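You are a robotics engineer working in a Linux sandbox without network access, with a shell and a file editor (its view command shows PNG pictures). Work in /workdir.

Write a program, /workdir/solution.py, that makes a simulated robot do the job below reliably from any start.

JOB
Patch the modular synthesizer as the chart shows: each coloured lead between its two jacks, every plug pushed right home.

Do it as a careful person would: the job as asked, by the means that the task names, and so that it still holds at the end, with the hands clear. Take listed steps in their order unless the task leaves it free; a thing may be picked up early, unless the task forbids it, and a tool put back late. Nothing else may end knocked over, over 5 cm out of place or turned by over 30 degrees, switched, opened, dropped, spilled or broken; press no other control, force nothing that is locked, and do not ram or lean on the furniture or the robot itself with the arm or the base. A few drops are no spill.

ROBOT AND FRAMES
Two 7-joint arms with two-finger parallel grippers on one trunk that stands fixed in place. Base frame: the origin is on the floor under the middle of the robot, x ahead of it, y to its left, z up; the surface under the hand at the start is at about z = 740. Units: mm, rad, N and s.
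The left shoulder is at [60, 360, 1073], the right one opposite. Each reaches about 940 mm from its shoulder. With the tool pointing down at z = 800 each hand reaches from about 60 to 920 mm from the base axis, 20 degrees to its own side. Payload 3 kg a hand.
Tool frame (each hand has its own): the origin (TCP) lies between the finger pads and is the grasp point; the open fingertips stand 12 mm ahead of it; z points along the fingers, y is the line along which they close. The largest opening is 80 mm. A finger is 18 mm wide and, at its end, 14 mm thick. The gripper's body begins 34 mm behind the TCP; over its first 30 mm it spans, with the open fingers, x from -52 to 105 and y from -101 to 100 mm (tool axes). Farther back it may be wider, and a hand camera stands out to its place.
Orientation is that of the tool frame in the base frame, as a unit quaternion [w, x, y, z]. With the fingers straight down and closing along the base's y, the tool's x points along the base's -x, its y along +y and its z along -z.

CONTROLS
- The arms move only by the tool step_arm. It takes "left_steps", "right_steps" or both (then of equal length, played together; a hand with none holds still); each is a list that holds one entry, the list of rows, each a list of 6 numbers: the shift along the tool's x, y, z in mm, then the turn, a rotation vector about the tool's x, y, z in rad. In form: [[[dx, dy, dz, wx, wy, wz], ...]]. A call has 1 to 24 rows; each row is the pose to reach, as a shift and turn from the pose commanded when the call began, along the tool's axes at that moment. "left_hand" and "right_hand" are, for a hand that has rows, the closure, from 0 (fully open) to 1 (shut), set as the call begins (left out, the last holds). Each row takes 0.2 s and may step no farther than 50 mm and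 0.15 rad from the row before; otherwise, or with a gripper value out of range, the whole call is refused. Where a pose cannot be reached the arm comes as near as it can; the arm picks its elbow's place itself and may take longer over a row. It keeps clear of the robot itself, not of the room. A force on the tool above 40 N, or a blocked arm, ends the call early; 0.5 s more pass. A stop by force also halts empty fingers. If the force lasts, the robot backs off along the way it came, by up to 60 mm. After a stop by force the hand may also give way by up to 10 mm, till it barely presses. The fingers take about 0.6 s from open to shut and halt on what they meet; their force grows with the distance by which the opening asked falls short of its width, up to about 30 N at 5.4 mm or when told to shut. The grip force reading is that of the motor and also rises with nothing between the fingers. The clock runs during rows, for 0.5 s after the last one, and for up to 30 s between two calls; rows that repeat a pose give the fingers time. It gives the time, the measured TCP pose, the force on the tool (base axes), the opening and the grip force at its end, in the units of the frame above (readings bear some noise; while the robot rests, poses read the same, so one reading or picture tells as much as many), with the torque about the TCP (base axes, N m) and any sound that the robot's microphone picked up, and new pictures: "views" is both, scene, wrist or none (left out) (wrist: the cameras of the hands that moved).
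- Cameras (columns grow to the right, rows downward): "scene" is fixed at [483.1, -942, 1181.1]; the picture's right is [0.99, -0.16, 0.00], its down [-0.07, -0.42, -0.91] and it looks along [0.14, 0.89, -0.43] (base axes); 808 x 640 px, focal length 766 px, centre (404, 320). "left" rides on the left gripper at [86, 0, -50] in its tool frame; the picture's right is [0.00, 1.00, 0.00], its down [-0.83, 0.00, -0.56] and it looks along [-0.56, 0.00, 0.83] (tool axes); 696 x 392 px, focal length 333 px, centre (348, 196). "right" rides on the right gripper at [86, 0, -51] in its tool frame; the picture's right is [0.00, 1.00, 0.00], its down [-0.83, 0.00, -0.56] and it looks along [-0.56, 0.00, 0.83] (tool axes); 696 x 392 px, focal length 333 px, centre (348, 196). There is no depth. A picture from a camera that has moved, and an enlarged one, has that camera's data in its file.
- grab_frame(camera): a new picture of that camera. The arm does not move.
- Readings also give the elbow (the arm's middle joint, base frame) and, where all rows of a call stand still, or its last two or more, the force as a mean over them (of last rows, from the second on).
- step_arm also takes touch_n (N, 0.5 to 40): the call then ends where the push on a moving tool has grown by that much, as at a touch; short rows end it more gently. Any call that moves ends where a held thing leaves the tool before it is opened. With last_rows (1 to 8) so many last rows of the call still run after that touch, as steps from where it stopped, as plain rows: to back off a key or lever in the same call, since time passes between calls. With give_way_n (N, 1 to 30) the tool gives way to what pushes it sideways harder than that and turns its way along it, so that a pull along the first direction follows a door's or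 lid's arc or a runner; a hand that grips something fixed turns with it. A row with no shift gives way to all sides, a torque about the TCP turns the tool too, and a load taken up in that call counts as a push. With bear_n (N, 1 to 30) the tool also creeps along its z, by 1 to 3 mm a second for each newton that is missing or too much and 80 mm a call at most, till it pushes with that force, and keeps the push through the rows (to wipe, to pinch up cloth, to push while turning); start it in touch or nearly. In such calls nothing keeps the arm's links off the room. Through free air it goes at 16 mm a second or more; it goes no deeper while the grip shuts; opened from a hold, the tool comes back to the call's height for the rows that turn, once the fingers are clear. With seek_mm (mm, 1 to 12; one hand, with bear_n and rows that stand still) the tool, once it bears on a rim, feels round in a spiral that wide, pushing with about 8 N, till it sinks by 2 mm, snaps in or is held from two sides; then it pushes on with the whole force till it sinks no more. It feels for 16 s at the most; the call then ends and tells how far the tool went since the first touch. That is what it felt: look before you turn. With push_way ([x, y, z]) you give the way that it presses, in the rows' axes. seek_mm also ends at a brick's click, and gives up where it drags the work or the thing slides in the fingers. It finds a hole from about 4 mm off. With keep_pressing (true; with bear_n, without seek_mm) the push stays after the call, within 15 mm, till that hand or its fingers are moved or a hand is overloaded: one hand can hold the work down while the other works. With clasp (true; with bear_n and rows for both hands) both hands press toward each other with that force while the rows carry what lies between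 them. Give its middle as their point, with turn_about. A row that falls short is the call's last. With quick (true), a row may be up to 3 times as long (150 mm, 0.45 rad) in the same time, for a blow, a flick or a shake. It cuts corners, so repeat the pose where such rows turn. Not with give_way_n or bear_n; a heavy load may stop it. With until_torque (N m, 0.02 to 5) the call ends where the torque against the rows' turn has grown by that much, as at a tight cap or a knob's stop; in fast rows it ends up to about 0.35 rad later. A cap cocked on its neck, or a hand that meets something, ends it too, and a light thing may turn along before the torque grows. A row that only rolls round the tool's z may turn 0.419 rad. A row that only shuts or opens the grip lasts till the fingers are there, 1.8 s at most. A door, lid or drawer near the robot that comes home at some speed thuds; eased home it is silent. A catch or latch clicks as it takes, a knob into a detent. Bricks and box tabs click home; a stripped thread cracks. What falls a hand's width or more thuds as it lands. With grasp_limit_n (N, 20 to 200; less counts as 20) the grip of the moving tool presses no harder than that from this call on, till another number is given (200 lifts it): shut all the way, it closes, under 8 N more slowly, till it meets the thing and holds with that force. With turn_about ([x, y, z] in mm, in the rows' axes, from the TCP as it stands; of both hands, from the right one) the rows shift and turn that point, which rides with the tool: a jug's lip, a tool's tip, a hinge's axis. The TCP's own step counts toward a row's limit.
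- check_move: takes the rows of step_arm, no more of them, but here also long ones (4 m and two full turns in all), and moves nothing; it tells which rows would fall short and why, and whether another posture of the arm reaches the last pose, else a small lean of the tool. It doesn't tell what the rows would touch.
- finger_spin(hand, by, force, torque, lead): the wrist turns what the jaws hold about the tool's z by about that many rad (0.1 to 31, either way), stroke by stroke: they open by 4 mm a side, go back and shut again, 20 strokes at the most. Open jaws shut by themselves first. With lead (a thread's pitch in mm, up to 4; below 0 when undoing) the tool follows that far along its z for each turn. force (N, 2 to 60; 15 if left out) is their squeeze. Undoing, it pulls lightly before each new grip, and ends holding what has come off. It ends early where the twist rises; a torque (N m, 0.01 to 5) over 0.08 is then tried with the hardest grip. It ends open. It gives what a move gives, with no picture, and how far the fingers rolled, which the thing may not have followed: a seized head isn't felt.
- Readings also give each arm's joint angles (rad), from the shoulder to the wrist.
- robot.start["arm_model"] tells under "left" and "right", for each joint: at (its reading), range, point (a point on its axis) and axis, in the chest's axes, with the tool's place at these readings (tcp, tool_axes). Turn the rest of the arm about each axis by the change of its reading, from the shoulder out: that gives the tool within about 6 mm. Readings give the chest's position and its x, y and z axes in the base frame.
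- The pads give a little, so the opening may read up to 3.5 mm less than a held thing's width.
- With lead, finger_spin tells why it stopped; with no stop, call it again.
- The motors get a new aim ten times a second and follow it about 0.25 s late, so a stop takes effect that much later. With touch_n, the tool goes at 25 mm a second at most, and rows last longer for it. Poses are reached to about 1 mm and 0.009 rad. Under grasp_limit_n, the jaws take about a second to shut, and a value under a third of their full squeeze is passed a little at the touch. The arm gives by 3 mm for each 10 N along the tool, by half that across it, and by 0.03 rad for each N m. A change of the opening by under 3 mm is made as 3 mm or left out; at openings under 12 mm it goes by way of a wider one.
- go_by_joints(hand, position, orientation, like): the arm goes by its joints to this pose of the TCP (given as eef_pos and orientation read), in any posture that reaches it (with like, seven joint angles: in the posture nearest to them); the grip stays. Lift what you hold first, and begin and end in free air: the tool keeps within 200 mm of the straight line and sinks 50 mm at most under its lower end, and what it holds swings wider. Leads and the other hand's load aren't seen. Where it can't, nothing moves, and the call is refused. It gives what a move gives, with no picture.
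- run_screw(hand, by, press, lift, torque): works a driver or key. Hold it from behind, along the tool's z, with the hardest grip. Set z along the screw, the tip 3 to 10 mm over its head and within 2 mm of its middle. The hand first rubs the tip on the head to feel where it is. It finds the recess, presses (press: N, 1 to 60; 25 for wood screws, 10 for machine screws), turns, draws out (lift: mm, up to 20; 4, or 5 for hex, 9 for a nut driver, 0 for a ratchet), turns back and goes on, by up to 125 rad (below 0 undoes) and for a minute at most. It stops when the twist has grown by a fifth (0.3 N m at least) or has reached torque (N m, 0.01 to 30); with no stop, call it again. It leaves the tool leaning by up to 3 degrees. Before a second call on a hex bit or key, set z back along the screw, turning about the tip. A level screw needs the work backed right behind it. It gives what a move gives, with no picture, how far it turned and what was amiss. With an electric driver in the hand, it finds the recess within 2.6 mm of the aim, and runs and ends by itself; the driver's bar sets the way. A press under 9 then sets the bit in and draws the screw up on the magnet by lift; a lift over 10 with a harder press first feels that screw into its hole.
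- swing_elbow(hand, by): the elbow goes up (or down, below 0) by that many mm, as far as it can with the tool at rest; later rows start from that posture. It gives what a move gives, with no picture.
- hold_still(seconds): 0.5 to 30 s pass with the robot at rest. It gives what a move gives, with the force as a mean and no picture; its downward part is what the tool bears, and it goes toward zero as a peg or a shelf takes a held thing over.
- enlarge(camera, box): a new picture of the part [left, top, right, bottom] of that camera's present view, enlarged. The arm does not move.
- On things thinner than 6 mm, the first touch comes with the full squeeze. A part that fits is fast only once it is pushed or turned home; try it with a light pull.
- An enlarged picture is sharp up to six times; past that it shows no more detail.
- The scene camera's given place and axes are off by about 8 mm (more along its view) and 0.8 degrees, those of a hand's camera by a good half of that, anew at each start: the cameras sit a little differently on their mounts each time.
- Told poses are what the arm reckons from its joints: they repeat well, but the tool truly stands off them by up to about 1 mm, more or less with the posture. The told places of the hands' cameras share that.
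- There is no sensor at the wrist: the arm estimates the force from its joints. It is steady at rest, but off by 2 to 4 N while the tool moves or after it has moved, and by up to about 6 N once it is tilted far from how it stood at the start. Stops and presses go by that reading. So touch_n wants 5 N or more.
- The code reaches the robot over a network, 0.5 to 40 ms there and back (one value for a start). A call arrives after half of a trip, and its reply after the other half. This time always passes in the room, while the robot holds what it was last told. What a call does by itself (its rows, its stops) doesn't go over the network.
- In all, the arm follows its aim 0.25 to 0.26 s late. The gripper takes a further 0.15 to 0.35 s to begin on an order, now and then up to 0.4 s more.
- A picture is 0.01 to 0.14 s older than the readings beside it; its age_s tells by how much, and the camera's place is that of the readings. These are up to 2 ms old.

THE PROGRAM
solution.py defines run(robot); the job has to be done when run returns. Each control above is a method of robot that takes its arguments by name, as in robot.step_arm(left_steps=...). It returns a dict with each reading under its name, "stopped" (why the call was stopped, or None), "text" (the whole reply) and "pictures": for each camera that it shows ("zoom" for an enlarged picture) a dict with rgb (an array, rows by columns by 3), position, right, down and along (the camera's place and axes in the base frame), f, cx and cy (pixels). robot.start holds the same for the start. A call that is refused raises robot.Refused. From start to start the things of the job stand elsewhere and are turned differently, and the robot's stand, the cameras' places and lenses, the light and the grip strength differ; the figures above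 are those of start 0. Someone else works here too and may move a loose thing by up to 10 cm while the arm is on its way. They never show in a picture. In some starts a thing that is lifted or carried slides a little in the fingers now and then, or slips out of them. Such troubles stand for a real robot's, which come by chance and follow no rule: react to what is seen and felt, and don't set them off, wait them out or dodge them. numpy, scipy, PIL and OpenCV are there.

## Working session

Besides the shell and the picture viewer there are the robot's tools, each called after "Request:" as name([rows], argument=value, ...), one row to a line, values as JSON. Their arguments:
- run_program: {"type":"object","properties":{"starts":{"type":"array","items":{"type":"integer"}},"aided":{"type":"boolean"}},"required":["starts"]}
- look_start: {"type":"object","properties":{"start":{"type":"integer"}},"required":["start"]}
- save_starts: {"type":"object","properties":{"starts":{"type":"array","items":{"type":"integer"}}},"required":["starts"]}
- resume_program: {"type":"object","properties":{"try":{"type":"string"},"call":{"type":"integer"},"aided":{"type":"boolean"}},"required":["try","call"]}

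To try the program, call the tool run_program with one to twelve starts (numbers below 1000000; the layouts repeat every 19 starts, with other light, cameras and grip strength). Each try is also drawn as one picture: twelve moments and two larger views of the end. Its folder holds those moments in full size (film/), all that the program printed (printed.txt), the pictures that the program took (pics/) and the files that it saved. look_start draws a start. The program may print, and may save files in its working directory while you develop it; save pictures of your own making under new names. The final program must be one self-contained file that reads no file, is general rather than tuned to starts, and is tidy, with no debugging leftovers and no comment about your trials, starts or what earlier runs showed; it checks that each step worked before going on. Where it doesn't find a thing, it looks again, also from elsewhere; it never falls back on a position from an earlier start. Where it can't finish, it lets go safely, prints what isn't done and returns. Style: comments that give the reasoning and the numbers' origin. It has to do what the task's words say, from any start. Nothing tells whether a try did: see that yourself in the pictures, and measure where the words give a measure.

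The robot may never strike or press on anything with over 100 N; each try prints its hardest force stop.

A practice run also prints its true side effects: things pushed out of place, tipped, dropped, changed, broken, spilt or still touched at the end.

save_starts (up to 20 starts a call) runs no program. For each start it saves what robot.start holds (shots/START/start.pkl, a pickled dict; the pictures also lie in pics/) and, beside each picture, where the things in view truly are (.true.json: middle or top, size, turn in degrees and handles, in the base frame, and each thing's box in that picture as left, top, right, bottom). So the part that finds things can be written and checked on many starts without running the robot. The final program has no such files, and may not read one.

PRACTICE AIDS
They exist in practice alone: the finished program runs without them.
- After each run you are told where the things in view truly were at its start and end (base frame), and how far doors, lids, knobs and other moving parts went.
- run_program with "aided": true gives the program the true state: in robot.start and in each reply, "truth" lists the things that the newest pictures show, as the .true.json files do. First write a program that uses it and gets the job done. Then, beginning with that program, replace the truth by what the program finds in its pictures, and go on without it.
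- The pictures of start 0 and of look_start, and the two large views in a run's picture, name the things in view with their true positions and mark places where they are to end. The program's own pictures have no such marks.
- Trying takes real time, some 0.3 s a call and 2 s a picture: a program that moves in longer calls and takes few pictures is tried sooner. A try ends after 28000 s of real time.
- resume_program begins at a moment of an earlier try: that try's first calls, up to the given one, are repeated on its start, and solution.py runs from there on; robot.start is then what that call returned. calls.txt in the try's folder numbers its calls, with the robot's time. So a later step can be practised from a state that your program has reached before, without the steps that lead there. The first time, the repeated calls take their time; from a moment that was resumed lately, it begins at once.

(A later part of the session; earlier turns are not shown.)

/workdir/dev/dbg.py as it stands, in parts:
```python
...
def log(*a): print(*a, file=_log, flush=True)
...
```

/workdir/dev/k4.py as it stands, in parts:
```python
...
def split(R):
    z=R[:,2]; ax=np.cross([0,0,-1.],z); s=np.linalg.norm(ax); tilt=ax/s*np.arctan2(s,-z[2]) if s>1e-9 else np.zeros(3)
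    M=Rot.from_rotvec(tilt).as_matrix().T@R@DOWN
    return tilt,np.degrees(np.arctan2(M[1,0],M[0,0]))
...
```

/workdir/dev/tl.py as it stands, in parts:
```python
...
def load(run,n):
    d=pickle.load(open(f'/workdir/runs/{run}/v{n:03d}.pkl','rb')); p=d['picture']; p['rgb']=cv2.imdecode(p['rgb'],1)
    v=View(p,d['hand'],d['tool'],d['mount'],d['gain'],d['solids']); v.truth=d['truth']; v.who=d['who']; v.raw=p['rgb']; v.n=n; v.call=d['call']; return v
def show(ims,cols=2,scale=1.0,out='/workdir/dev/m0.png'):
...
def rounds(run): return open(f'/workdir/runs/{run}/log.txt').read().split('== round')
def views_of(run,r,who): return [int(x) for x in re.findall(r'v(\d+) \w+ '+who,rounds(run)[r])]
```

View /workdir/runs/046_start68/film.png

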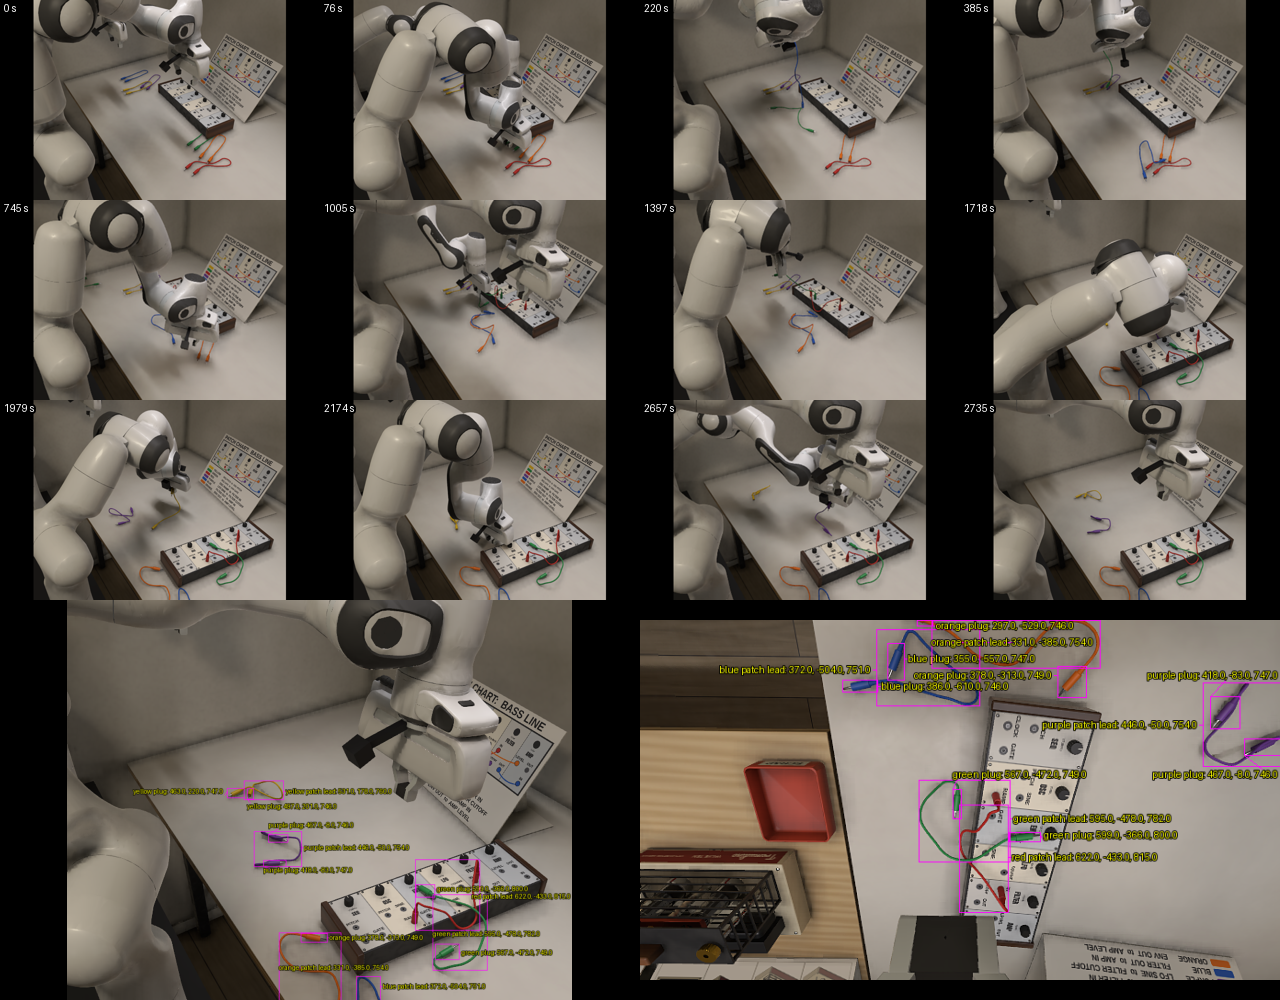

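```bash
cd /workdir; python3 - <<'E'
import re
r=open('runs/046_start68/log.txt').read().split('== round')
def pr(k,keys=None):
    print('--- round',k)
    for l in r[k].split('\n'):
        if re.match(r'    v\d+',l): continue
        if keys and not any(w in l for w in keys): continue
        print(re.sub(r' q=\[[^]]*\]| ey=-?\d+','',re.sub(' +',' ',l))[:190])
pr(21); pr(3,('insert','TROUBLE','offered')); pr(4,('insert','TROUBLE','offered'))
E
grep PANEL runs/046_start68/log.txt runs/044_start68/log.txt | cut -c1-250
```

```text
--- round 21
 21 after call 658, real 3362 s, cpu 148 s, seated [5, 6, 10]
 c659 t=1355.6 look_from L p=[ 644.8 260.1 1050.4] F=[-0.7 0.3 -1. ] op=0.0 {'left_hand': 1.0, 'right_hand': 1.0} 
 c659 t=1355.6 look_from R p=[ 644.3 -260.8 1050.9] F=[-0.6 0.3 -1.8] op=0.0 {'left_hand': 1.0, 'right_hand': 1.0} 
ROUND green anchor 6 jack None ('right', array([602.1, -11. , 746. ]), -147, -40, True) pinned False
 c662 t=1361.9 unwind L p=[ 430.5 374.1 1150. ] F=[ 0.7 0.1 -0.3] op=0.0 {'hand': 'left'} 
 c663 t=1364.4 pick R p=[603.1 -10.3 941.9] F=[-0.4 1.1 0.3] op=0.0 
 c664 t=1366.1 aim R p=[597.6 -47.1 823.4] F=[-0.9 0. -1.2] op=39.0 {'right_hand': 0.51} 
 c666 t=1367.5 aim R p=[607.1 24.9 822.2] F=[-0.6 -0.1 -1.4] op=39.0 {'right_hand': 0.51} 
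 aimed (array([612.9, -4.6, 745.9]), array([48.1, 30.5, 1.7]), 0.9, False)
 c668 t=1370.3 straddle R p=[601.7 -12.4 798. ] F=[-1.1 0.4 -1.6] op=39.0 {'right_hand': 0.51} 
 c669 t=1371.7 straddle R p=[602.4 -11.3 768.1] F=[ 0. 0.5 -0.2] op=39.0 
 c670 t=1373.4 touch_down R p=[602.1 -11.1 755.2] F=[-1.6 0. -0.5] op=39.0 {'touch_n': 6} 
 c671 t=1375.5 touch_down R p=[601.7 -11.6 752.3] F=[-1.9 0.2 2. ] op=39.0 {'touch_n': 6} 
 c672 t=1376.4 relax R p=[601.6 -11.7 752.3] F=[-1.4 0.5 0.4] op=39.0 
 c673 t=1377.7 take R p=[601.6 -11.7 752.4] F=[-1.7 0.4 -0.3] op=10.2 {'right_hand': 1.0} 
 c674 t=1379.8 drag_out R p=[601.1 -12.2 807.4] F=[-2. 0.9 -3.1] op=10.2 
 c675 t=1383.1 stretch R p=[542.3 17.1 848.8] F=[ 1.3 -0.9 -2.4] op=10.2 
 c676 t=1386.5 stretch R p=[488.2 39.5 890.9] F=[14.4 -4.4 -5. ] op=10.2 
 c677 t=1388.8 stretch R p=[463. 50.2 897.5] F=[ 0.2 0.4 -1.2] op=10.2 {'touch_n': 7} stopped in row 9 (right hand): the force on the tool changed by as much as was asked; the commanded pose
 c678 t=1390.5 put_down R p=[503.1 39.8 805.4] F=[-2. -0.3 0. ] op=10.2 
 c679 t=1393.5 put_down R p=[503.6 37.6 756.3] F=[ 0.4 1.6 -1.9] op=10.2 {'touch_n': 6} 
 c680 t=1394.8 put_down R p=[503.6 37.6 756.3] F=[ 0.4 1.6 -1.8] op=30.2 {'right_hand': 0.62} 
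 c681 t=1397.0 put_down R p=[504.6 37. 960.8] F=[ 0.1 0.1 -1.4] op=30.2 

--- round 3
 offered 0.89 [ 0.2 -0.1 5. ] [57. -1.1 -1.1]
 c130 t=252.5 insert R p=[ 679.3 -259.8 902.2] F=[-0.9 1.1 -2.2] op=10.2 
 c132 t=255.4 insert R p=[ 680.4 -258.4 849.2] F=[-0.3 1.4 -0.7] op=10.2 
 c134 t=257.2 insert R p=[ 677.3 -261.3 834.5] F=[ 0.3 2.7 -0.4] op=10.2 
 c135 t=267.8 insert R p=[ 682.2 -261.7 825.7] F=[-0.3 1.5 0.3] op=10.4 {'bear_n': 12, 'seek_mm': 4} ['the right tool went since the first touch: [4.7, -0.2, -8.1]'] stopped in row 4 (right 
 insert blue 15 snap False proud 9.91 off [ 4.8 -0.5 -4.1] match 1.0
 c137 t=270.1 insert R p=[ 682.9 -262.1 895. ] F=[ 0.5 -0.1 -2. ] op=10.4 
TROUBLE the blue plug did not go into its jack
--- round 4
 offered 0.79 [ 0.1 -0.1 4.3] [56.8 -0.6 -4.6]
 c209 t=417.9 insert L p=[693.4 79.7 903.1] F=[ 0. 1.8 -0.4] op=9.8 
 c211 t=420.8 insert L p=[692.4 79.9 849. ] F=[ 0.2 1. -0.4] op=9.8 
 c213 t=422.5 insert L p=[691.5 79.4 833.9] F=[ 0.8 -0.6 0.6] op=9.8 
 c214 t=439.6 insert L p=[691.4 77.4 830.2] F=[ 2. -0.6 7.6] op=9.5 {'bear_n': 12, 'seek_mm': 4} ['the left tool went since the first touch: [-0.4, -1.9, -2.1]'] 
 insert green 1 snap False proud 19.2 off [ 0.1 -0.6 5.2] match 1.0
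 c216 t=440.6 insert L p=[690.1 78.8 836.3] F=[ 0.9 0. -1.3] op=9.5 
 c218 t=442.3 insert L p=[692. 78.1 830.2] F=[-0.7 0.1 2.3] op=9.5 
 c219 t=457.8 insert L p=[683.8 79.7 815.9] F=[-0.1 0.1 2. ] op=9.7 {'bear_n': 12, 'seek_mm': 5} ['the left tool went since the first touch: [-8.2, 1.9, -14.2]'] stopped in row 4 (left hand)
 insert green 1 snap False proud 4.65 off [-9.4 1.8 -9.3] match 1.0
 c221 t=459.9 insert L p=[683.8 79.3 886. ] F=[1.7 0.7 0.7] op=9.7 
TROUBLE the green plug did not go into its jack
runs/046_start68/log.txt:PANEL [681.9 -70.4 792.7] -3.0150702403809646 {'left': (array([-1.4, -1.9,  0.6]), array([-0.2,  0.4, -0.3])), 'right': (array([-2.5,  3.8,  7.4]), array([ 0.4,  0.2, -0.3]))}
runs/044_start68/log.txt:PANEL [681.9 -70.5 792.4] -3.0059772046365025 {'left': (array([-1.6, -2. ,  0.6]), array([-0.2,  0.4, -0.3])), 'right': (array([-2.4,  3.6,  7.7]), array([ 0.4,  0.2, -0.3]))}
```

```bash
cd /workdir/dev; cat t27.py; python3 t27.py 046_start68:10 046_start68:11 046_start68:13 046_start68:14 046_start68:15 046_start68:17 046_start68:19 046_start68:21 2>&1 | tail -3
```

```text
from tl import *
import sys
ims=[]
for a in sys.argv[1:]:
    run,r=a.split(':'); run=f'038_start{run}' if '_' not in run else run
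    vs=[load(run,n) for n in views_of(run,int(r),'survey')]
    st=sorted(glob.glob(f'/workdir/runs/{run}/state*.pkl'))[int(r)-1]; panel=Panel(*pickle.load(open(st,'rb'))['panel'])
    m=re.search(r'ROUND (\w+) anchor (\w+)',rounds(run)[int(r)]); y=JACK_XY[int(m[2]),1] if m[2]!='None' else 0
    pt=panel.place([-90,y,-50])
    for v in vs[:2]:
        u=v.project(pt).astype(int); im=np.pad(np.clip(v.rgb,0,255).astype(np.uint8),((300,300),(300,300),(0,0)))
        u=np.clip(u,[-150,-150],[840,540])+300
        im=cv2.resize(im[u[1]-105:u[1]+105,u[0]-115:u[0]+115],None,fx=1.5,fy=1.5,interpolation=cv2.INTER_CUBIC); cv2.putText(im,f'{a} {v.hand}',(4,14),0,.5,(255,255,0),1,cv2.LINE_AA); ims.append(im)
show(ims,4)
```

View /workdir/dev/m0.png

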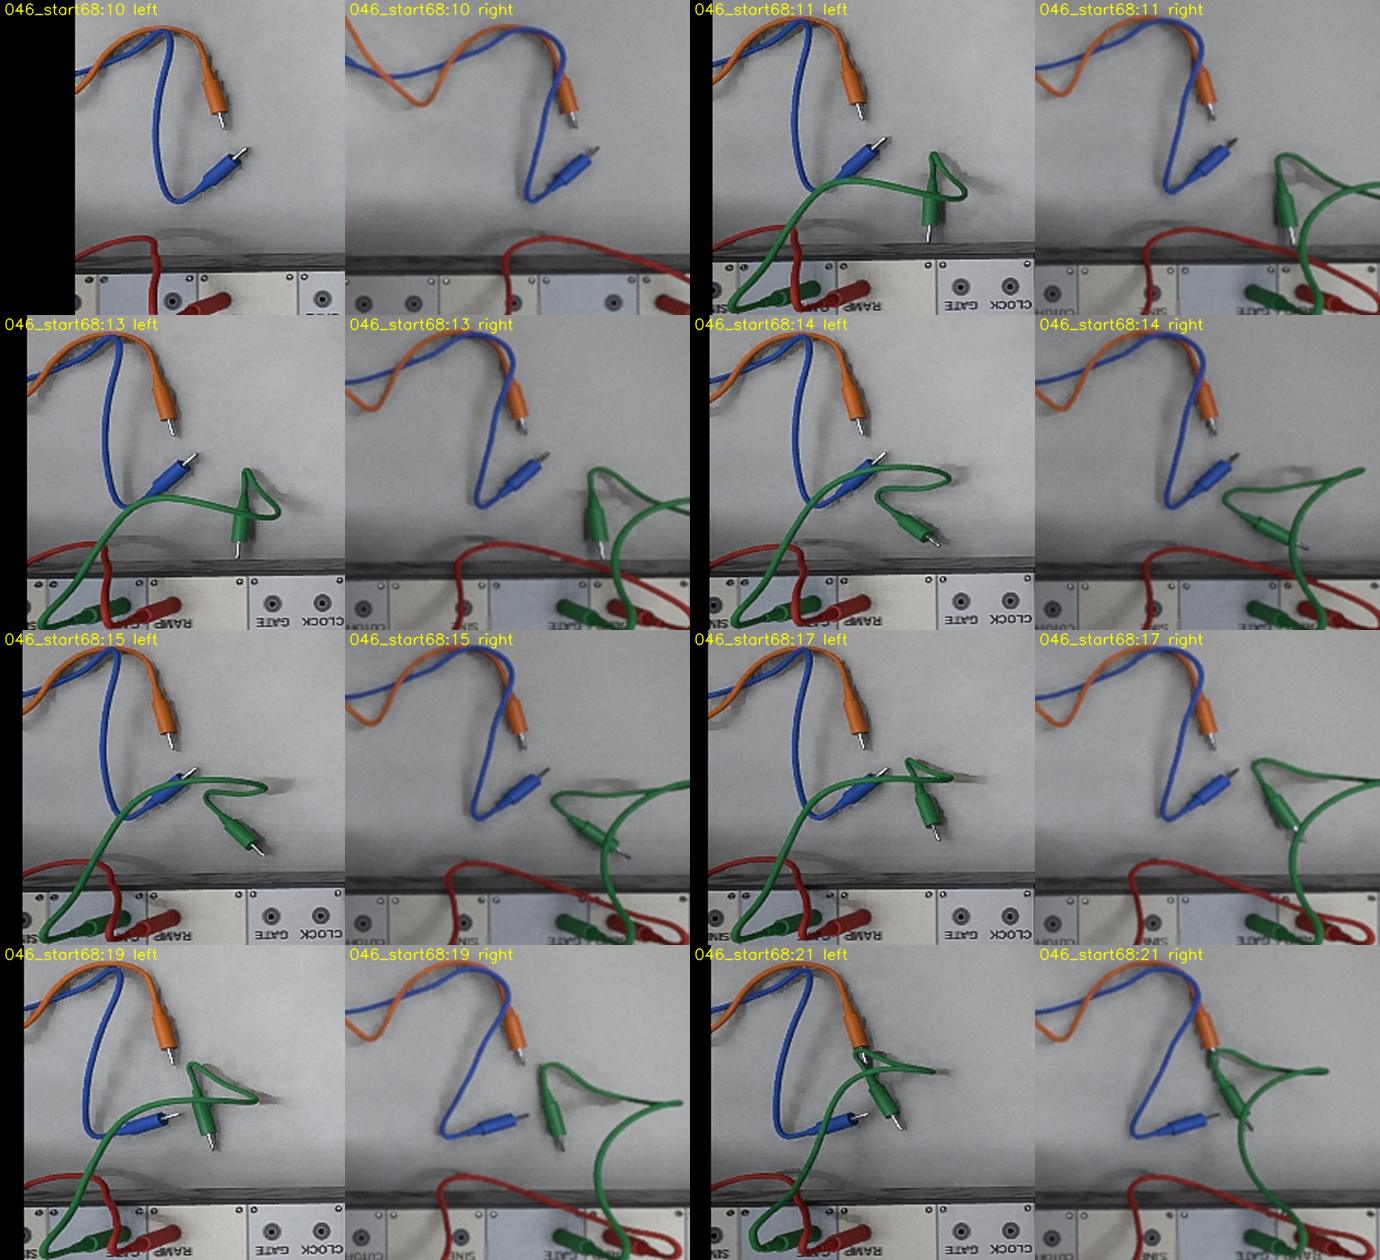

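```bash
cd /workdir; python3 - <<'E'
import re
r=open('runs/046_start68/log.txt').read().split('== round')
def pr(k,keys=None):
    print('--- round',k)
    for l in r[k].split('\n'):
        if re.match(r'    v\d+',l): continue
        if keys and not any(w in l for w in keys): continue
        print(re.sub(r' q=\[[^]]*\]| ey=-?\d+','',re.sub(' +',' ',l))[:170])
pr(22); pr(15)
E
cat dev/t6.py; ls runs/046_start68/*.jpg | head -40 | xargs -n1 basename | tr '\n' ' '
```

```text
--- round 22
 22 after call 681, real 3505 s, cpu 153 s, seated [5, 6, 10]
 c682 t=1400.4 look_from L p=[ 537.7 317.5 1100.5] F=[-1.1 -0.9 -1.2] op=0.0 {'left_hand': 1.0, 'right_hand': 1.0} 
 c682 t=1400.4 look_from R p=[ 575.3 -110.5 1005. ] F=[-0.1 1.6 0.1] op=0.0 {'left_hand': 1.0, 'right_hand': 1.0} 
 c683 t=1403.7 look_from L p=[ 645.8 259.3 1050.1] F=[ 0. -0.4 -0.7] op=0.0 {'left_hand': 1.0, 'right_hand': 1.0} 
 c683 t=1403.7 look_from R p=[ 644.4 -255.7 1043.9] F=[ -0.8 11. -12.5] op=0.0 {'left_hand': 1.0, 'right_hand': 1.0} 
 c686 t=1407.8 look_from L p=[ 620.4 260.2 1049.4] F=[-0.2 0.9 -0.4] op=0.0 {'left_hand': 1.0, 'right_hand': 1.0} 
 c686 t=1407.8 look_from R p=[ 620.4 -261. 1048.9] F=[ -0.4 10.3 -15.4] op=0.0 {'left_hand': 1.0, 'right_hand': 1.0} 
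 c689 t=1410.8 look_from L p=[ 440.4 159.7 1051. ] F=[-0.9 -0.2 -1.2] op=0.0 {'left_hand': 1.0, 'right_hand': 1.0} 
 c689 t=1410.8 look_from R p=[ 443.2 -163.8 1049.9] F=[ 7.9 2.8 -14.3] op=0.0 {'left_hand': 1.0, 'right_hand': 1.0} 
 c692 t=1415.5 look_from L p=[639.2 330.3 999.5] F=[-1.2 -0.5 -1.8] op=0.0 {'left_hand': 1.0, 'right_hand': 1.0} 
 c692 t=1415.5 look_from R p=[ 639.1 -327.5 1002.8] F=[ 0.2 4.4 -4.5] op=0.0 {'left_hand': 1.0, 'right_hand': 1.0} 
ROUND green anchor 6 jack None None pinned False
TROUBLE the green lead lies nowhere that a hand can take it
 c696 t=1418.5 withdraw L p=[ 642.7 308.8 1044.7] F=[-1. 0.9 -1.3] op=0.0 
 c697 t=1419.2 withdraw L p=[ 643.2 310. 1030.3] F=[-0.8 0. -0.7] op=0.0 
 c698 t=1421.2 unwind L p=[ 430.2 373.9 1150. ] F=[ 0. 0.3 -1. ] op=0.0 {'hand': 'left'} 
 c699 t=1422.9 withdraw R p=[ 641.3 -304.5 1043.5] F=[ -1.9 9.1 -12.5] op=0.0 
 c700 t=1423.6 withdraw R p=[ 643.3 -309. 1035.8] F=[-2. 5.9 -5.9] op=0.0 
 c701 t=1425.6 unwind R p=[ 429.4 -469.8 1150.2] F=[-0.2 0.9 -1.1] op=0.0 {'hand': 'right'} ['heard: pop'] 
 c702 t=1429.4 look_from L p=[ 548.8 201.8 1035.8] F=[-1. -0.9 -2.1] op=0.0 {'left_hand': 1.0, 'right_hand': 1.0} 
 c702 t=1429.4 look_from R p=[ 583.3 -365.4 1036.7] F=[-0.7 0.4 -1.6] op=0.0 {'left_hand': 1.0, 'right_hand': 1.0} 
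 c703 t=1433.1 look_from L p=[667.8 30.5 922.5] F=[ 0.3 -0.3 -1.1] op=0.0 {'left_hand': 1.0, 'right_hand': 1.0} 
 c703 t=1433.1 look_from R p=[ 734.8 -262.6 923.7] F=[-1.9 0.1 -1.4] op=0.0 {'left_hand': 1.0, 'right_hand': 1.0} 
 check 5 red 0.0 [0. 0. 0.] 0.0
 check 6 green 0.0 [0. 0. 0.] 0.0
 check 10 red 0.0 [0. 0. 0.] 0.0
 c709 t=1437.3 look_from L p=[618.2 18.3 923.4] F=[ 0. -0.1 -2.2] op=0.0 {'left_hand': 1.0, 'right_hand': 1.0} 
 c709 t=1437.3 look_from R p=[ 685.4 -274.2 923.6] F=[-0.8 1.5 -1.8] op=0.0 {'left_hand': 1.0, 'right_hand': 1.0} 
 c710 t=1440.8 look_from L p=[570.4 6.9 922.4] F=[ 0.6 -0.4 -1.4] op=0.0 {'left_hand': 1.0, 'right_hand': 1.0} 
 c710 t=1440.8 look_from R p=[ 637. -285.6 922.8] F=[-0.9 0.5 -0.7] op=0.0 {'left_hand': 1.0, 'right_hand': 1.0} 
 check 5 red 0.0 [0. 0. 0.] 0.0
 check 6 green 0.0 [0. 0. 0.] 0.0
 check 10 red 0.0 [0. 0. 0.] 0.0
 c716 t=1445.6 look_from L p=[627.9 72.3 922.7] F=[-0.9 -0.9 -2.4] op=0.0 {'left_hand': 1.0, 'right_hand': 1.0} 
 c716 t=1445.6 look_from R p=[ 718.7 -317.7 921.5] F=[-0.8 -0.1 -2.7] op=0.0 {'left_hand': 1.0, 'right_hand': 1.0} 
 check 5 red 0.0 [0. 0. 0.] 0.0
 check 6 green 0.0 [0. 0. 0.] 0.0
 check 10 red 0.0 [0. 0. 0.] 0.0

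--- round 15
 15 after call 547, real 2816 s, cpu 125 s, seated [5, 6, 10]
 c548 t=1106.2 look_from L p=[ 646.1 260.4 1049.4] F=[-0.6 0.9 -0.8] op=0.0 {'left_hand': 1.0, 'right_hand': 1.0} 
 c548 t=1106.2 look_from R p=[ 645.5 -260.2 1049.4] F=[ 1. -0.6 -2.3] op=0.0 {'left_hand': 1.0, 'right_hand': 1.0} 
ROUND green anchor 6 jack None None pinned False
 c551 t=1112.5 unwind L p=[ 429.6 373.9 1149.7] F=[0. 1.7 1.1] op=0.0 {'hand': 'left'} 
 c552 t=1116.0 reach_over R p=[ 655.3 -144.1 1006. ] F=[-0.3 1.6 -1.4] op=22.0 {'right_hand': 0.72} 
 c553 t=1119.5 reach_over R p=[664.5 -28.7 962. ] F=[-0.5 -0.7 0.2] op=22.0 {'right_hand': 0.72} 
 c554 t=1121.5 reach_over R p=[693.5 -27.4 872.8] F=[-1.4 1.1 -1.2] op=22.0 
 c555 t=1124.8 unplug R p=[694.4 -28.4 818.5] F=[-1.7 0.1 -0.8] op=21.8 {'touch_n': 10} 
 c556 t=1126.1 unplug R p=[694.3 -28.4 817.8] F=[-1.7 0.5 -1.4] op=10.3 {'right_hand': 1.0} 
 c557 t=1127.8 unplug R p=[693.2 -29. 821.3] F=[-1.6 -0.5 0.4] op=10.3 {'touch_n': 16} stopped in row 6 (right hand): the force on the tool changed by as much as was aske
TROUBLE the green plug sits too tight to be pulled out
 c559 t=1129.2 withdraw R p=[693.4 -29. 820.2] F=[-0.9 -0.3 -2.1] op=20.2 {'right_hand': 0.75} 
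 c560 t=1130.9 withdraw R p=[684.8 -28.7 869.7] F=[ 0.9 -0.8 -0.8] op=20.3 
 c561 t=1132.6 withdraw R p=[ 684.5 -27.7 1000.5] F=[-1.1 -0.7 -1.6] op=20.3 
 c562 t=1135.9 unwind R p=[ 430. -470.6 1149.8] F=[-0.1 0. -1.9] op=20.3 {'hand': 'right'} 
 c563 t=1139.5 look_from L p=[ 586.9 222.6 1036.2] F=[-0.3 0. -0.3] op=0.0 {'left_hand': 1.0, 'right_hand': 1.0} 
 c563 t=1139.5 look_from R p=[ 588.5 -347.9 1036. ] F=[-1.1 -0.3 -0.3] op=0.0 {'left_hand': 1.0, 'right_hand': 1.0} 
 c564 t=1143.1 look_from L p=[742.6 72.1 922.9] F=[0.5 0.9 0. ] op=0.0 {'left_hand': 1.0, 'right_hand': 1.0} 
 c564 t=1143.1 look_from R p=[ 748.9 -229.9 922.6] F=[-1. 0.5 -0.7] op=0.0 {'left_hand': 1.0, 'right_hand': 1.0} 
 check 5 red 1.0 [-0. 0. -0.7] 1.0
 check 6 green 1.0 [-0. 0. 3.2] 1.0
 check 10 red 1.0 [-0. -0. -0.6] 1.0
 c570 t=1149.1 unwind L p=[ 430.2 373.7 1150.5] F=[ 0.4 0.6 -0.2] op=0.0 {'hand': 'left'} 
 c571 t=1151.2 reach_over R p=[664.6 -27.3 962.8] F=[-0.1 1.4 -1.9] op=22.0 {'right_hand': 0.72} 
 c572 t=1153.1 reach_over R p=[693.6 -28.7 872.1] F=[-0.6 0.5 -0.4] op=22.0 
 c573 t=1154.8 press_home R p=[694.2 -28.4 835.2] F=[ 0.2 0.3 -1. ] op=19.0 {'right_hand': 0.76} 
 c574 t=1156.3 press_home R p=[694.2 -28.4 835.3] F=[ 0.3 0.6 -0.8] op=5.9 {'right_hand': 1.0} 
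 c575 t=1157.2 press R p=[694.3 -28.4 835.3] F=[-1.5 -0.5 4.7] op=5.9 
 c576 t=1158.1 press R p=[694.7 -28.4 835.3] F=[-1.1 0.1 9.2] op=5.9 
 c577 t=1159.0 press R p=[694.7 -28.3 835.3] F=[-1. -1.1 12.6] op=5.9 
 c578 t=1160.0 press R p=[694.6 -27.9 834.9] F=[-1.2 -1.3 13.2] op=5.9 
 c579 t=1160.9 press R p=[694.9 -28.2 833.7] F=[-0.4 -0.3 12.5] op=5.9 
 c580 t=1161.8 press R p=[694.7 -28.3 832.5] F=[-0.2 -0.3 13.2] op=5.9 
 c581 t=1162.7 press R p=[694.7 -28.4 832.3] F=[-1. -0.6 15.1] op=5.9 
 c582 t=1163.6 press R p=[694.9 -28.4 832.3] F=[-2.3 -1.4 19.1] op=5.9 
 c583 t=1164.5 press R p=[694.9 -28.5 832.3] F=[-1.7 -0.5 20.1] op=5.9 
 c584 t=1165.4 press R p=[694.8 -28.5 832.3] F=[-1.5 -1.6 23.4] op=5.9 
 c585 t=1166.3 press R p=[694.9 -28.6 832.2] F=[-2.1 -2. 25.2] op=5.9 
 c586 t=1167.2 press R p=[694.9 -28.7 832.2] F=[-1.9 -1.4 28. ] op=5.9 
 c587 t=1168.2 press R p=[694.9 -28.8 832.2] F=[-2.6 -1.7 29.8] op=5.9 
 c588 t=1169.1 relax R p=[695.1 -28.8 832.2] F=[-0.1 -0.2 -0.8] op=5.9 
 c589 t=1170.4 press_home R p=[695.1 -28.8 832.1] F=[-0.2 -0.3 -1.3] op=19.0 {'right_hand': 0.76} 
NOTE home ['heard: snap']
 c590 t=1171.9 rise R p=[695.1 -28.7 877.2] F=[ 0.3 1.1 -1. ] op=19.0 
 c591 t=1175.2 rise R p=[695.9 -28.7 932.9] F=[-1. 1.2 -1.4] op=19.0 {'touch_n': 7} 
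 c592 t=1178.5 rise R p=[694.5 -28.9 987.5] F=[-0.9 1.2 -0.9] op=19.0 {'touch_n': 7} 

import pickle,glob,sys,numpy as np
for run in sys.argv[1:]:
    last=None;o=[]
    for i,f in enumerate(sorted(glob.glob(f'/workdir/runs/{run}/state*.pkl'))):
        p,y=pickle.load(open(f,'rb'))['panel']
        if last is None or np.linalg.norm(p-last[0])>3 or abs(y-last[1])>1:
            o.append(f'r{i+1}:({p[0]:.0f},{p[1]:.0f},{y:.0f})'); last=(p,y)
    print(run,*o)
s0051_trouble.jpg s0138_trouble.jpg s0169_laid.jpg s0185_taut.jpg s0222_trouble.jpg s0389_trouble.jpg s0503_trouble.jpg s0517_trouble.jpg s0558_trouble.jpg s0695_trouble.jpg s0734_trouble.jpg s0781_trouble.jpg s0836_trouble.jpg s0888_trouble.jpg s0941_trouble.jpg s0993_trouble.jpg s1032_trouble.jpg s1081_trouble.jpg s1134_trouble.jpg s1187_trouble.jpg s1241_trouble.jpg s1270_trouble.jpg 
```

```bash
cd /workdir/dev; python3 - <<'E'
from tl import *
run='046_start68'
vs=[load(run,n) for n in views_of(run,22,'survey')]
ims=[vs[1],vs[3],vs[5],vs[4]]
ims+= [load(run,n) for n in views_of(run,21,'aim')]
s=cv2.imread(f'/workdir/runs/{run}/s0695_trouble.jpg')[...,::-1]; ims.append(cv2.resize(s[150:520,100:760],(696,392)))
s=cv2.imread(f'/workdir/runs/{run}/s0185_taut.jpg')[...,::-1]; ims.append(cv2.resize(s[150:520,100:760],(696,392)))
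show(ims,2,0.85)
r=rounds(run)
for l in r[10].split('\n'):
    if any(w in l for w in ('ROUND','trail','offered','insert ','NOTE')) and not re.match(r'    v\d+',l): print(re.sub(r' q=\[[^]]*\]| ey=-?\d+','',re.sub(' +',' ',l))[:150])
E
```

```text
ROUND green anchor None jack 6 ('left', array([428.1, 396.1, 746.1]), -24, 15, True) pinned False
 offered 0.93 [ 1.5 -0.1 3.6] [57. -1.8 0.3]
 c468 t=941.9 trail R p=[ 472.7 -29.2 1096. ] F=[-0.7 -0.5 -1.9] op=10.2 
 c469 t=946.4 trail R p=[ 405. -42.9 1084.8] F=[-1.4 -0.3 0. ] op=10.2 
 c470 t=947.9 trail R p=[ 415.5 -42.5 1025.8] F=[-0.8 2.1 -1.5] op=10.2 
 c471 t=950.4 trail R p=[524.3 -36.1 915.9] F=[-1.4 -1.2 0.1] op=10.2 
 c472 t=952.9 insert R p=[694.2 -28.4 903.8] F=[-0.8 1.6 -1.6] op=10.2 
 c474 t=955.8 insert R p=[692.9 -27.1 850.3] F=[-0.7 -0.1 0. ] op=10.2 
 c476 t=957.6 insert R p=[694. -29. 834.8] F=[-0.7 0.7 -1.5] op=10.2 
 c477 t=965.9 insert R p=[692.9 -29.6 822.7] F=[0.7 1.4 0.1] op=10.2 {'bear_n': 12, 'seek_mm': 4} ['the right tool went since the first touch: [-1.4, 
 insert green 6 snap False proud 4.29 off [-0. 0.2 -9.7] match 1.0
 c489 t=976.7 insert R p=[693.4 -29.6 818. ] F=[ 0.5 0. -0.3] op=19.1 {'right_hand': 0.76} 
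NOTE pressed True
```

View /workdir/dev/m0.png

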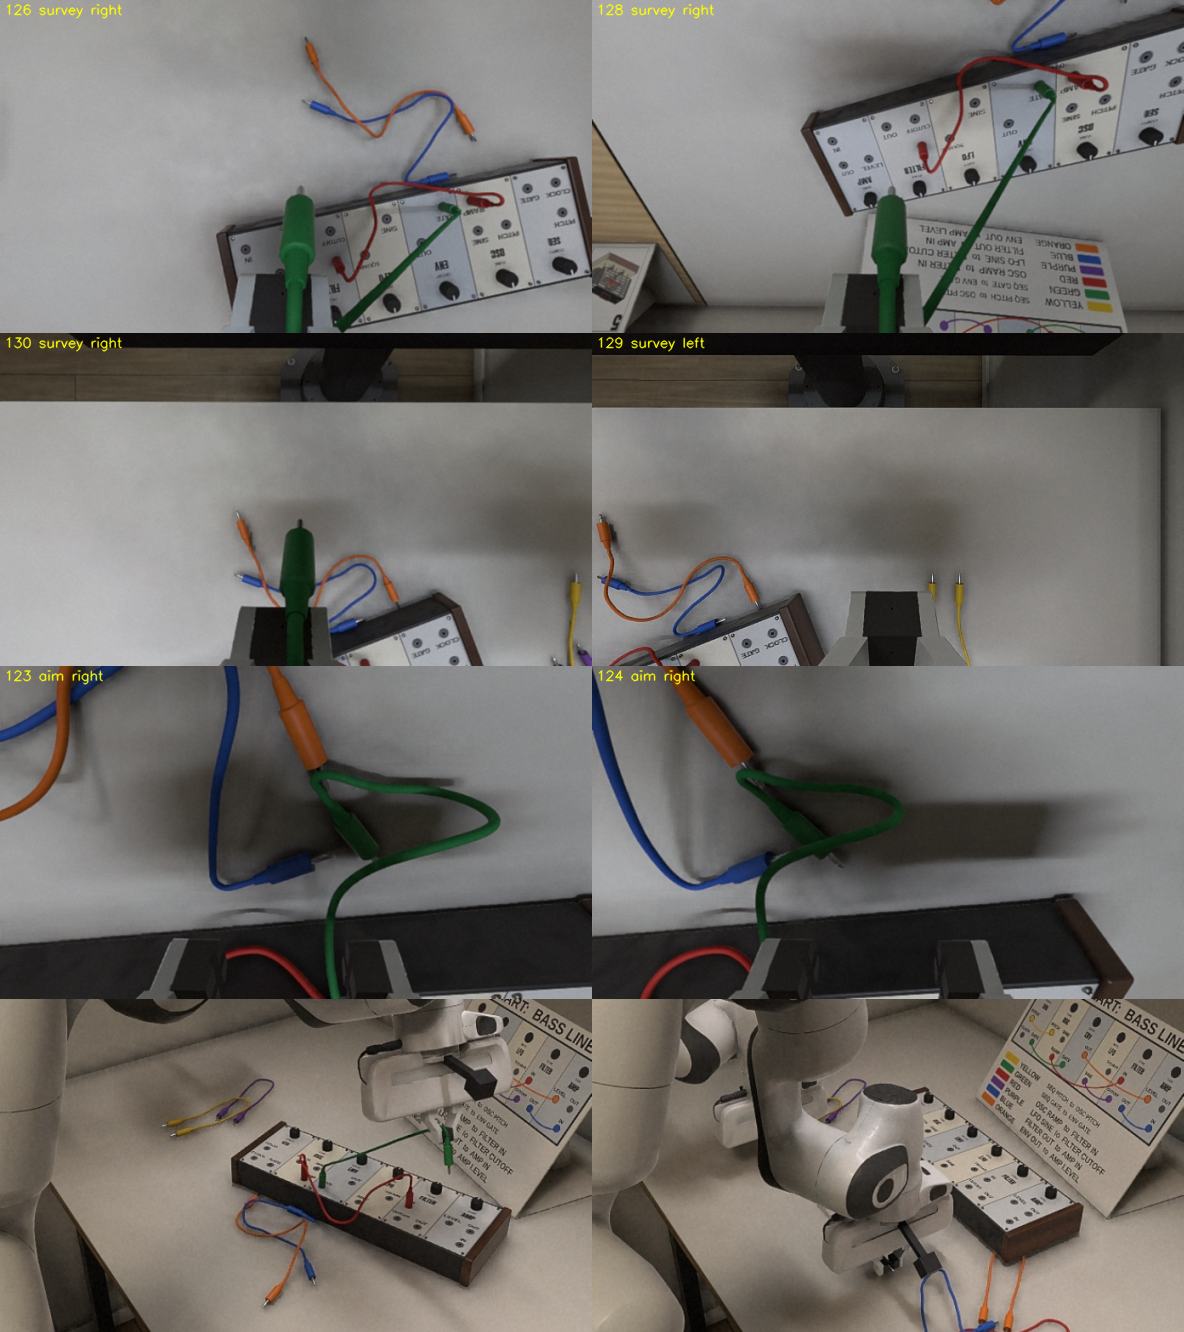

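```bash
cd /workdir; python3 - <<'E'
import re
r=open('runs/046_start20/log.txt').read().split('== round')
def pr(k,skip=('look_from','aim ','straddle','touch_down','relax'),q=False):
    print('--- round',k)
    for l in r[k].split('\n'):
        if re.match(r'    v\d+',l) or any(w in l for w in skip): continue
        l=re.sub(' +',' ',l); l=re.sub(r"\{'(left|right)_hand[^}]*\}|\{'hand[^}]*\}| t=[\d.]+",'',l)
        print((l if q else re.sub(r' q=\[[^]]*\]| ey=-?\d+','',l))[:170])
pr(11); pr(13,q=True); pr(14); pr(15,q=True); pr(16)
E
grep -h "wall\|WALL" runs/046_start20/log.txt | head -2; python3 -c "
import pickle,glob
print(pickle.load(open(sorted(glob.glob('/workdir/runs/046_start20/state*.pkl'))[5],'rb'))['wall'])" 2>&1 | tail -1
```

```text
--- round 11
 11 after call 521, real 2412 s, cpu 109 s, seated [1, 3, 5, 6, 8, 10, 11, 12, 15]
ROUND yellow anchor 3 jack 2 ('right', array([446.8, 155.4, 745. ]), -129, 0, True) pinned False
 c526 unwind L p=[ 429.9 439.8 1150.2] F=[-0.6 -0.8 0.8] op=0.0  
 c527 pick R p=[447.9 156. 941.8] F=[ 1.3 -2.5 -1.3] op=0.0 
 aimed (array([448. , 155. , 745.8]), array([-35.7, -44.4, -0.1]), 1.0, False)
 c536 take R p=[448.2 155.6 752.8] F=[-0.4 -0.9 -0.2] op=10.4  
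 c537 hand_over R p=[463.5 154.8 882.5] F=[ 0.1 -0.5 -2.2] op=10.4 
 c538 unwind R p=[470.6 100.3 935.6] F=[ 0.5 -0.6 0.5] op=10.4  
 c539 hand_over L p=[ 351. 177.3 1012.5] F=[1.6 1. 0.4] op=32.1  
 c541 hand_over L p=[ 546.2 221.5 1012. ] F=[-0.3 0.8 -0.3] op=32.1  
 offered 0.69 [1. 1.7 5.1] [ 13.7 5.1 -55.1]
TROUBLE the yellow plug does not sit right in the right hand
 c544 withdraw L p=[ 546.1 221.2 1012.3] F=[-0.5 1.1 -0.9] op=32.1  
 c545 withdraw L p=[ 537.4 258.7 1044.8] F=[ 1.6 0.7 -1.3] op=32.1 
 c546 withdraw L p=[ 537.4 258.7 1041.1] F=[0.1 0.3 0. ] op=32.1 
 c547 unwind L p=[ 430.4 440.1 1149.9] F=[ 0.6 -1.6 1.7] op=32.1  
 c548 unwind R p=[447.9 154.2 881.3] F=[ 0. 0.1 -0.9] op=10.4  
 c549 stretch R p=[465.3 -24.1 895.3] F=[ 2. 3.4 -1.4] op=10.4 
 c550 stretch R p=[411.8 -92.1 916. ] F=[ 3.1 3.3 -1.2] op=10.4 {'touch_n': 7} 
 c551 put_down R p=[448.2 154.2 805. ] F=[ 0.6 -2.3 0.6] op=10.4 
 c552 put_down R p=[448.4 154.3 780. ] F=[-1.3 -1.8 2.7] op=10.4 {'touch_n': 6} stopped in row 8 (right hand): the force on the tool changed by as much as was asked; the 
 c553 put_down R p=[448.2 154.3 778.9] F=[-0.1 -0.8 0.9] op=30.2  
 c554 put_down R p=[397.5 154.4 785.3] F=[ 2.1 -0.6 -1.6] op=60.3  
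 c555 put_down R p=[397.1 154.6 959.7] F=[ 0.5 -0.7 -3.1] op=60.3 
 c556 unwind R p=[ 430.1 -469.7 1149.9] F=[ 1.6 0.3 -1.2] op=60.3  

--- round 13
 13 after call 570, real 2627 s, cpu 118 s, seated [1, 3, 5, 6, 8, 10, 11, 12, 15]
ROUND yellow anchor 3 jack 2 ('right', array([336.1, 248.2, 745.1]), -151, 0, True) pinned False
 c574 unwind L p=[ 429.5 440.1 1149.8] F=[ 0.5 -0.8 0.9] op=0.0 q=[-0.5 -0.5 0.2 2.3 0.1 1.5 -0.3] ey=311  
 c575 pick R p=[336.2 248.4 939.5] F=[ 0.1 -0.4 -1.3] op=0.0 q=[ 0.6 0.6 0.7 1.7 -0.5 1. 0.9] ey=-190 
 aimed (array([339.8, 248.4, 750.3]), array([-47.5, -29.2, 11.8]), 0.9, False)
 c585 take R p=[340.6 248.8 757.1] F=[-0.4 0. 0.6] op=9.9 q=[ 0.7 1. 0.6 1.5 -0.5 1. 0.8] ey=-138  
 c586 hand_over R p=[355.3 248.3 887.6] F=[ 1.4 -0.8 -4.1] op=9.9 q=[ 0.6 0.8 0.7 1.5 -0.4 1.2 0.8] ey=-167 
 c587 unwind R p=[436.6 76.3 935.7] F=[-1. 0.5 -2.1] op=9.9 q=[ 0.5 0.2 0.3 2.3 1.4 0.7 -2.2] ey=-273  
 c588 hand_over L p=[ 326.5 173. 1019.5] F=[0.3 0.9 1.1] op=32.1 q=[-0.6 -1.2 0.8 3. 1.6 1.6 1.1] ey=161  
TROUBLE the left hand fell short of its goal
 c590 withdraw L p=[ 326.8 172.8 1019.4] F=[0. 1.7 0.5] op=32.1 q=[-0.6 -1.2 0.8 3. 1.6 1.6 1.1] ey=160  
 c591 withdraw L p=[ 320.7 208.5 1054.1] F=[1. 0.2 1.2] op=32.1 q=[-0.6 -1.3 0.6 3. 1.4 1.7 1.1] ey=155 
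 c592 withdraw L p=[ 319.6 208.7 1049.7] F=[0.8 1.2 0.9] op=32.1 q=[-0.6 -1.3 0.6 3. 1.4 1.7 1.1] ey=156 
 c593 unwind L p=[ 430.3 440.2 1150. ] F=[-0.9 -0.6 0.1] op=32.1 q=[-0.5 -0.5 0.2 2.3 0.1 1.5 -0.3] ey=310  
 c594 unwind R p=[340.9 248.7 886.4] F=[ 0.3 -1.1 -1.1] op=9.9 q=[ 0.9 0.7 0.2 1.5 -0. 1.1 0.6] ey=-139  
 c595 stretch R p=[367.9 33.8 894.7] F=[-1.5 1.2 -0.3] op=9.9 q=[0.7 0.2 0.2 2.2 0. 0.9 0.3] ey=-251 
 c596 stretch R p=[295.2 -11.4 916.3] F=[ 3.3 2.7 -2.9] op=9.9 q=[ 0.7 -0. 0.3 2.5 0.1 0.9 0.3] ey=-295 {'touch_n': 7} 
 c597 put_down R p=[339.8 247.5 803.4] F=[0. 0. 0.3] op=9.9 q=[ 0.9 0.8 0.2 1.5 -0.1 1. 0.6] ey=-120 
 c598 put_down R p=[340.3 249.5 757.2] F=[ 0.3 1.3 -0.3] op=9.9 q=[ 0.9 0.9 0.2 1.5 -0.1 0.9 0.6] ey=-108 {'touch_n': 6} stopped in row 12 (right hand): the force on the 
 c599 put_down R p=[340.3 249.6 757.2] F=[ 0.2 1.2 -0.3] op=30.0 q=[ 0.9 0.9 0.2 1.5 -0.1 0.9 0.6] ey=-108  
 c600 put_down R p=[339.9 248.6 959.3] F=[ 1.6 1.1 -2.6] op=30.0 q=[ 0.9 0.6 0.3 1.5 -0. 1.2 0.6] ey=-156 
 c601 unwind R p=[ 429.3 -470. 1149.8] F=[ 2.9 0.6 -0.4] op=30.0 q=[-0.5 -0.5 0.2 2.3 0. 1.5 -0.3] ey=-311  

--- round 14
 14 after call 601, real 2788 s, cpu 121 s, seated [1, 3, 5, 6, 8, 10, 11, 12, 15]
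ROUND yellow anchor 3 jack None ('right', array([341.7, 257.5, 745.1]), -177, 0, True) pinned False
 c605 unwind L p=[ 430. 440.6 1150.4] F=[0.3 0.2 0.5] op=0.0  
 c606 pick R p=[342. 258.2 943.7] F=[ 0.1 -0.7 -1.1] op=0.0 
 aimed (array([331.5, 257.6, 749.8]), array([-55.8, -2.9, 11.3]), 0.95, False)
 c616 take R p=[346. 257.9 753.6] F=[-0.4 0.6 2.9] op=10.4  
 c617 drag_out R p=[345.2 258.7 807.7] F=[ 1. 0.1 -0.9] op=10.4 
 c618 stretch R p=[375.5 47.9 891.2] F=[-1.1 2.4 -1.3] op=10.4 
 c619 stretch R p=[299.7 5.5 911.5] F=[ 4.1 2.6 -1.4] op=10.4 {'touch_n': 7} 
 c620 put_down R p=[376. 107.3 804.9] F=[-0.2 -0.3 -0.3] op=10.4 
 c621 put_down R p=[374.8 108.5 756.3] F=[ 0.4 -0.7 0.1] op=10.4 {'touch_n': 6} 
 c622 put_down R p=[374.8 108.5 756.3] F=[ 0.4 -0.6 0.1] op=30.2  
 c623 put_down R p=[375.6 107.5 959.3] F=[ 1.4 0.8 -1.9] op=30.2 

--- round 15
 15 after call 623, real 2874 s, cpu 125 s, seated [1, 3, 5, 6, 8, 10, 11, 12, 15]
ROUND yellow anchor 3 jack 2 ('left', array([357.6, 86.5, 745.1]), -137, 0, True) pinned False
 c627 unwind R p=[ 429.7 -470.2 1149.9] F=[ 0.9 0.3 -0.3] op=0.0 q=[-0.5 -0.4 0.2 2.3 0. 1.5 -0.3] ey=-314  
 c628 pick L p=[357.1 86.8 940.2] F=[ 1. -0.1 -0.8] op=0.0 q=[-0.1 -0.3 0.8 2.7 0.3 0.7 1.2] ey=296 
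 aimed (array([358.5, 89.3, 749.6]), array([-42.4, -36.3, 11.4]), 0.91, False)
 c638 take L p=[359.4 89.7 756.5] F=[-0.4 -0.1 0.7] op=9.9 q=[-0.1 0.5 0.6 2.6 -0.5 0.2 1.6] ey=334  
 c639 hand_over L p=[373.6 89.6 886.4] F=[-0.3 0. 0.4] op=9.9 q=[-1. 0.2 1.6 2.7 -0. 0.6 1.4] ey=371 
NOTE refused
NOTE refused
NOTE refused
 c643 unwind L p=[411.6 92. 933.8] F=[0.2 1.4 0.1] op=9.9 q=[-1.1 0.7 1.3 2.8 -1. -0.2 -0.2] ey=528 stopped in row 20 (left hand): the arm was blocked (forearm on somethi
TROUBLE a move was stopped in row 20 (left hand): the arm was blocked (forearm on something outside); the commanded pose is now the measured one
 c645 unwind L p=[359.2 90.2 886.2] F=[0.3 0.5 0.5] op=9.9 q=[ 0.4 -0. 0.3 2.7 0.4 0.6 1.1] ey=313  
 c646 stretch L p=[390.6 3.3 893.5] F=[-0.8 1.8 1. ] op=9.9 q=[0.5 0.1 0.3 2.4 0.3 0.6 1.2] ey=283 
 c647 stretch L p=[325.3 -53. 916.5] F=[1.9 0.8 0.3] op=9.9 q=[0.6 0.1 0.4 2.4 0.4 0.6 1.4] ey=279 {'touch_n': 7} 
 c648 put_down L p=[357.5 89.5 803.9] F=[ 0.6 -0.7 0.5] op=9.9 q=[0.4 0.2 0.3 2.7 0.4 0.3 1. ] ey=278 
 c649 put_down L p=[359.6 89.3 755.9] F=[-1.2 -0.4 1.5] op=9.9 q=[0.4 0.4 0.3 2.6 0.4 0.2 1. ] ey=259 {'touch_n': 6} 
 c650 put_down L p=[359.6 89.4 755.9] F=[-0.4 -0.1 1.3] op=30.0 q=[0.4 0.4 0.3 2.6 0.4 0.2 1. ] ey=261  
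 c651 put_down L p=[359.4 89.2 960.1] F=[ 1.1 1.1 -0.1] op=30.0 q=[ 0.4 -0.2 0.3 2.6 0.4 0.8 1.1] ey=338 
 c652 unwind L p=[ 429.7 440.5 1150.3] F=[ 0.3 -1.3 0.2] op=30.0 q=[-0.5 -0.5 0.2 2.3 0.1 1.5 -0.3] ey=310  

--- round 16
 16 after call 652, real 3006 s, cpu 128 s, seated [1, 3, 5, 6, 8, 10, 11, 12, 15]
ROUND yellow anchor 3 jack 2 None pinned False
 c656 unwind R p=[ 430.3 -469.9 1150. ] F=[ 1.1 0.4 -1.1] op=0.0  
 c657 reach_over L p=[ 550.9 209. 1005.7] F=[-0.5 0.2 0.3] op=22.0  
 c658 reach_over L p=[540.7 158.1 961.4] F=[0.7 0.4 0.1] op=22.0  
 c659 reach_over L p=[570.4 157.5 871.8] F=[-0.2 0. 1.3] op=22.0 
 c660 unplug L p=[570.7 158.3 816.5] F=[0.6 0.1 1.4] op=22.0 {'touch_n': 10} 
 c661 unplug L p=[570.6 158.4 816.6] F=[0.9 0.8 1.6] op=10.1  
 c662 unplug L p=[570.7 157.7 846.9] F=[-0.8 0.2 -0.8] op=9.9 {'touch_n': 16} ['heard: pop'] 
 c663 lift L p=[ 569.8 157.8 1084.5] F=[ 0.3 0.6 -0.2] op=9.9 
 c664 lift L p=[ 420.5 158.9 1084.1] F=[ 1. 0.8 -0.2] op=9.9 
 c665 unwind L p=[ 414.7 -79.5 1084.7] F=[0.4 0.3 0. ] op=9.9  
 c666 put_down L p=[414. 219.5 805.2] F=[ 0.3 -0.7 1. ] op=9.9 
 c667 put_down L p=[414.6 220.2 778. ] F=[0.5 0.6 1.1] op=9.9 {'touch_n': 6} stopped in row 8 (left hand): the force on the tool changed by as much as was asked; the comm
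 c668 put_down L p=[414.6 220.2 778. ] F=[-0.4 1.1 0.6] op=30.0  
 c669 put_down L p=[365.4 220.4 784.3] F=[1. 0.3 1. ] op=60.1  
 c670 put_down L p=[364.8 220.3 960.5] F=[ 0.1 0.6 -0.6] op=60.1 
 check 5 red 0.8 [-0. 0. -0.6] 1.0
 check 1 green 0.78 [-0. 0.1 -0.9] 1.0
 check 6 green 0.75 [ 0.1 -0. -0.6] 1.0
 check 8 purple 0.89 [-0.1 0.1 -0.4] 1.0
 check 10 red 1.0 [ 0. 0. -0.5] 1.0
 check 12 blue 1.0 [-0. 0.2 -0.5] 1.0
 check 15 blue 1.0 [-0.2 0.3 -0.6] 1.0
 check 11 purple 1.0 [ 0. 0.2 -0.7] 1.0

642.0
```

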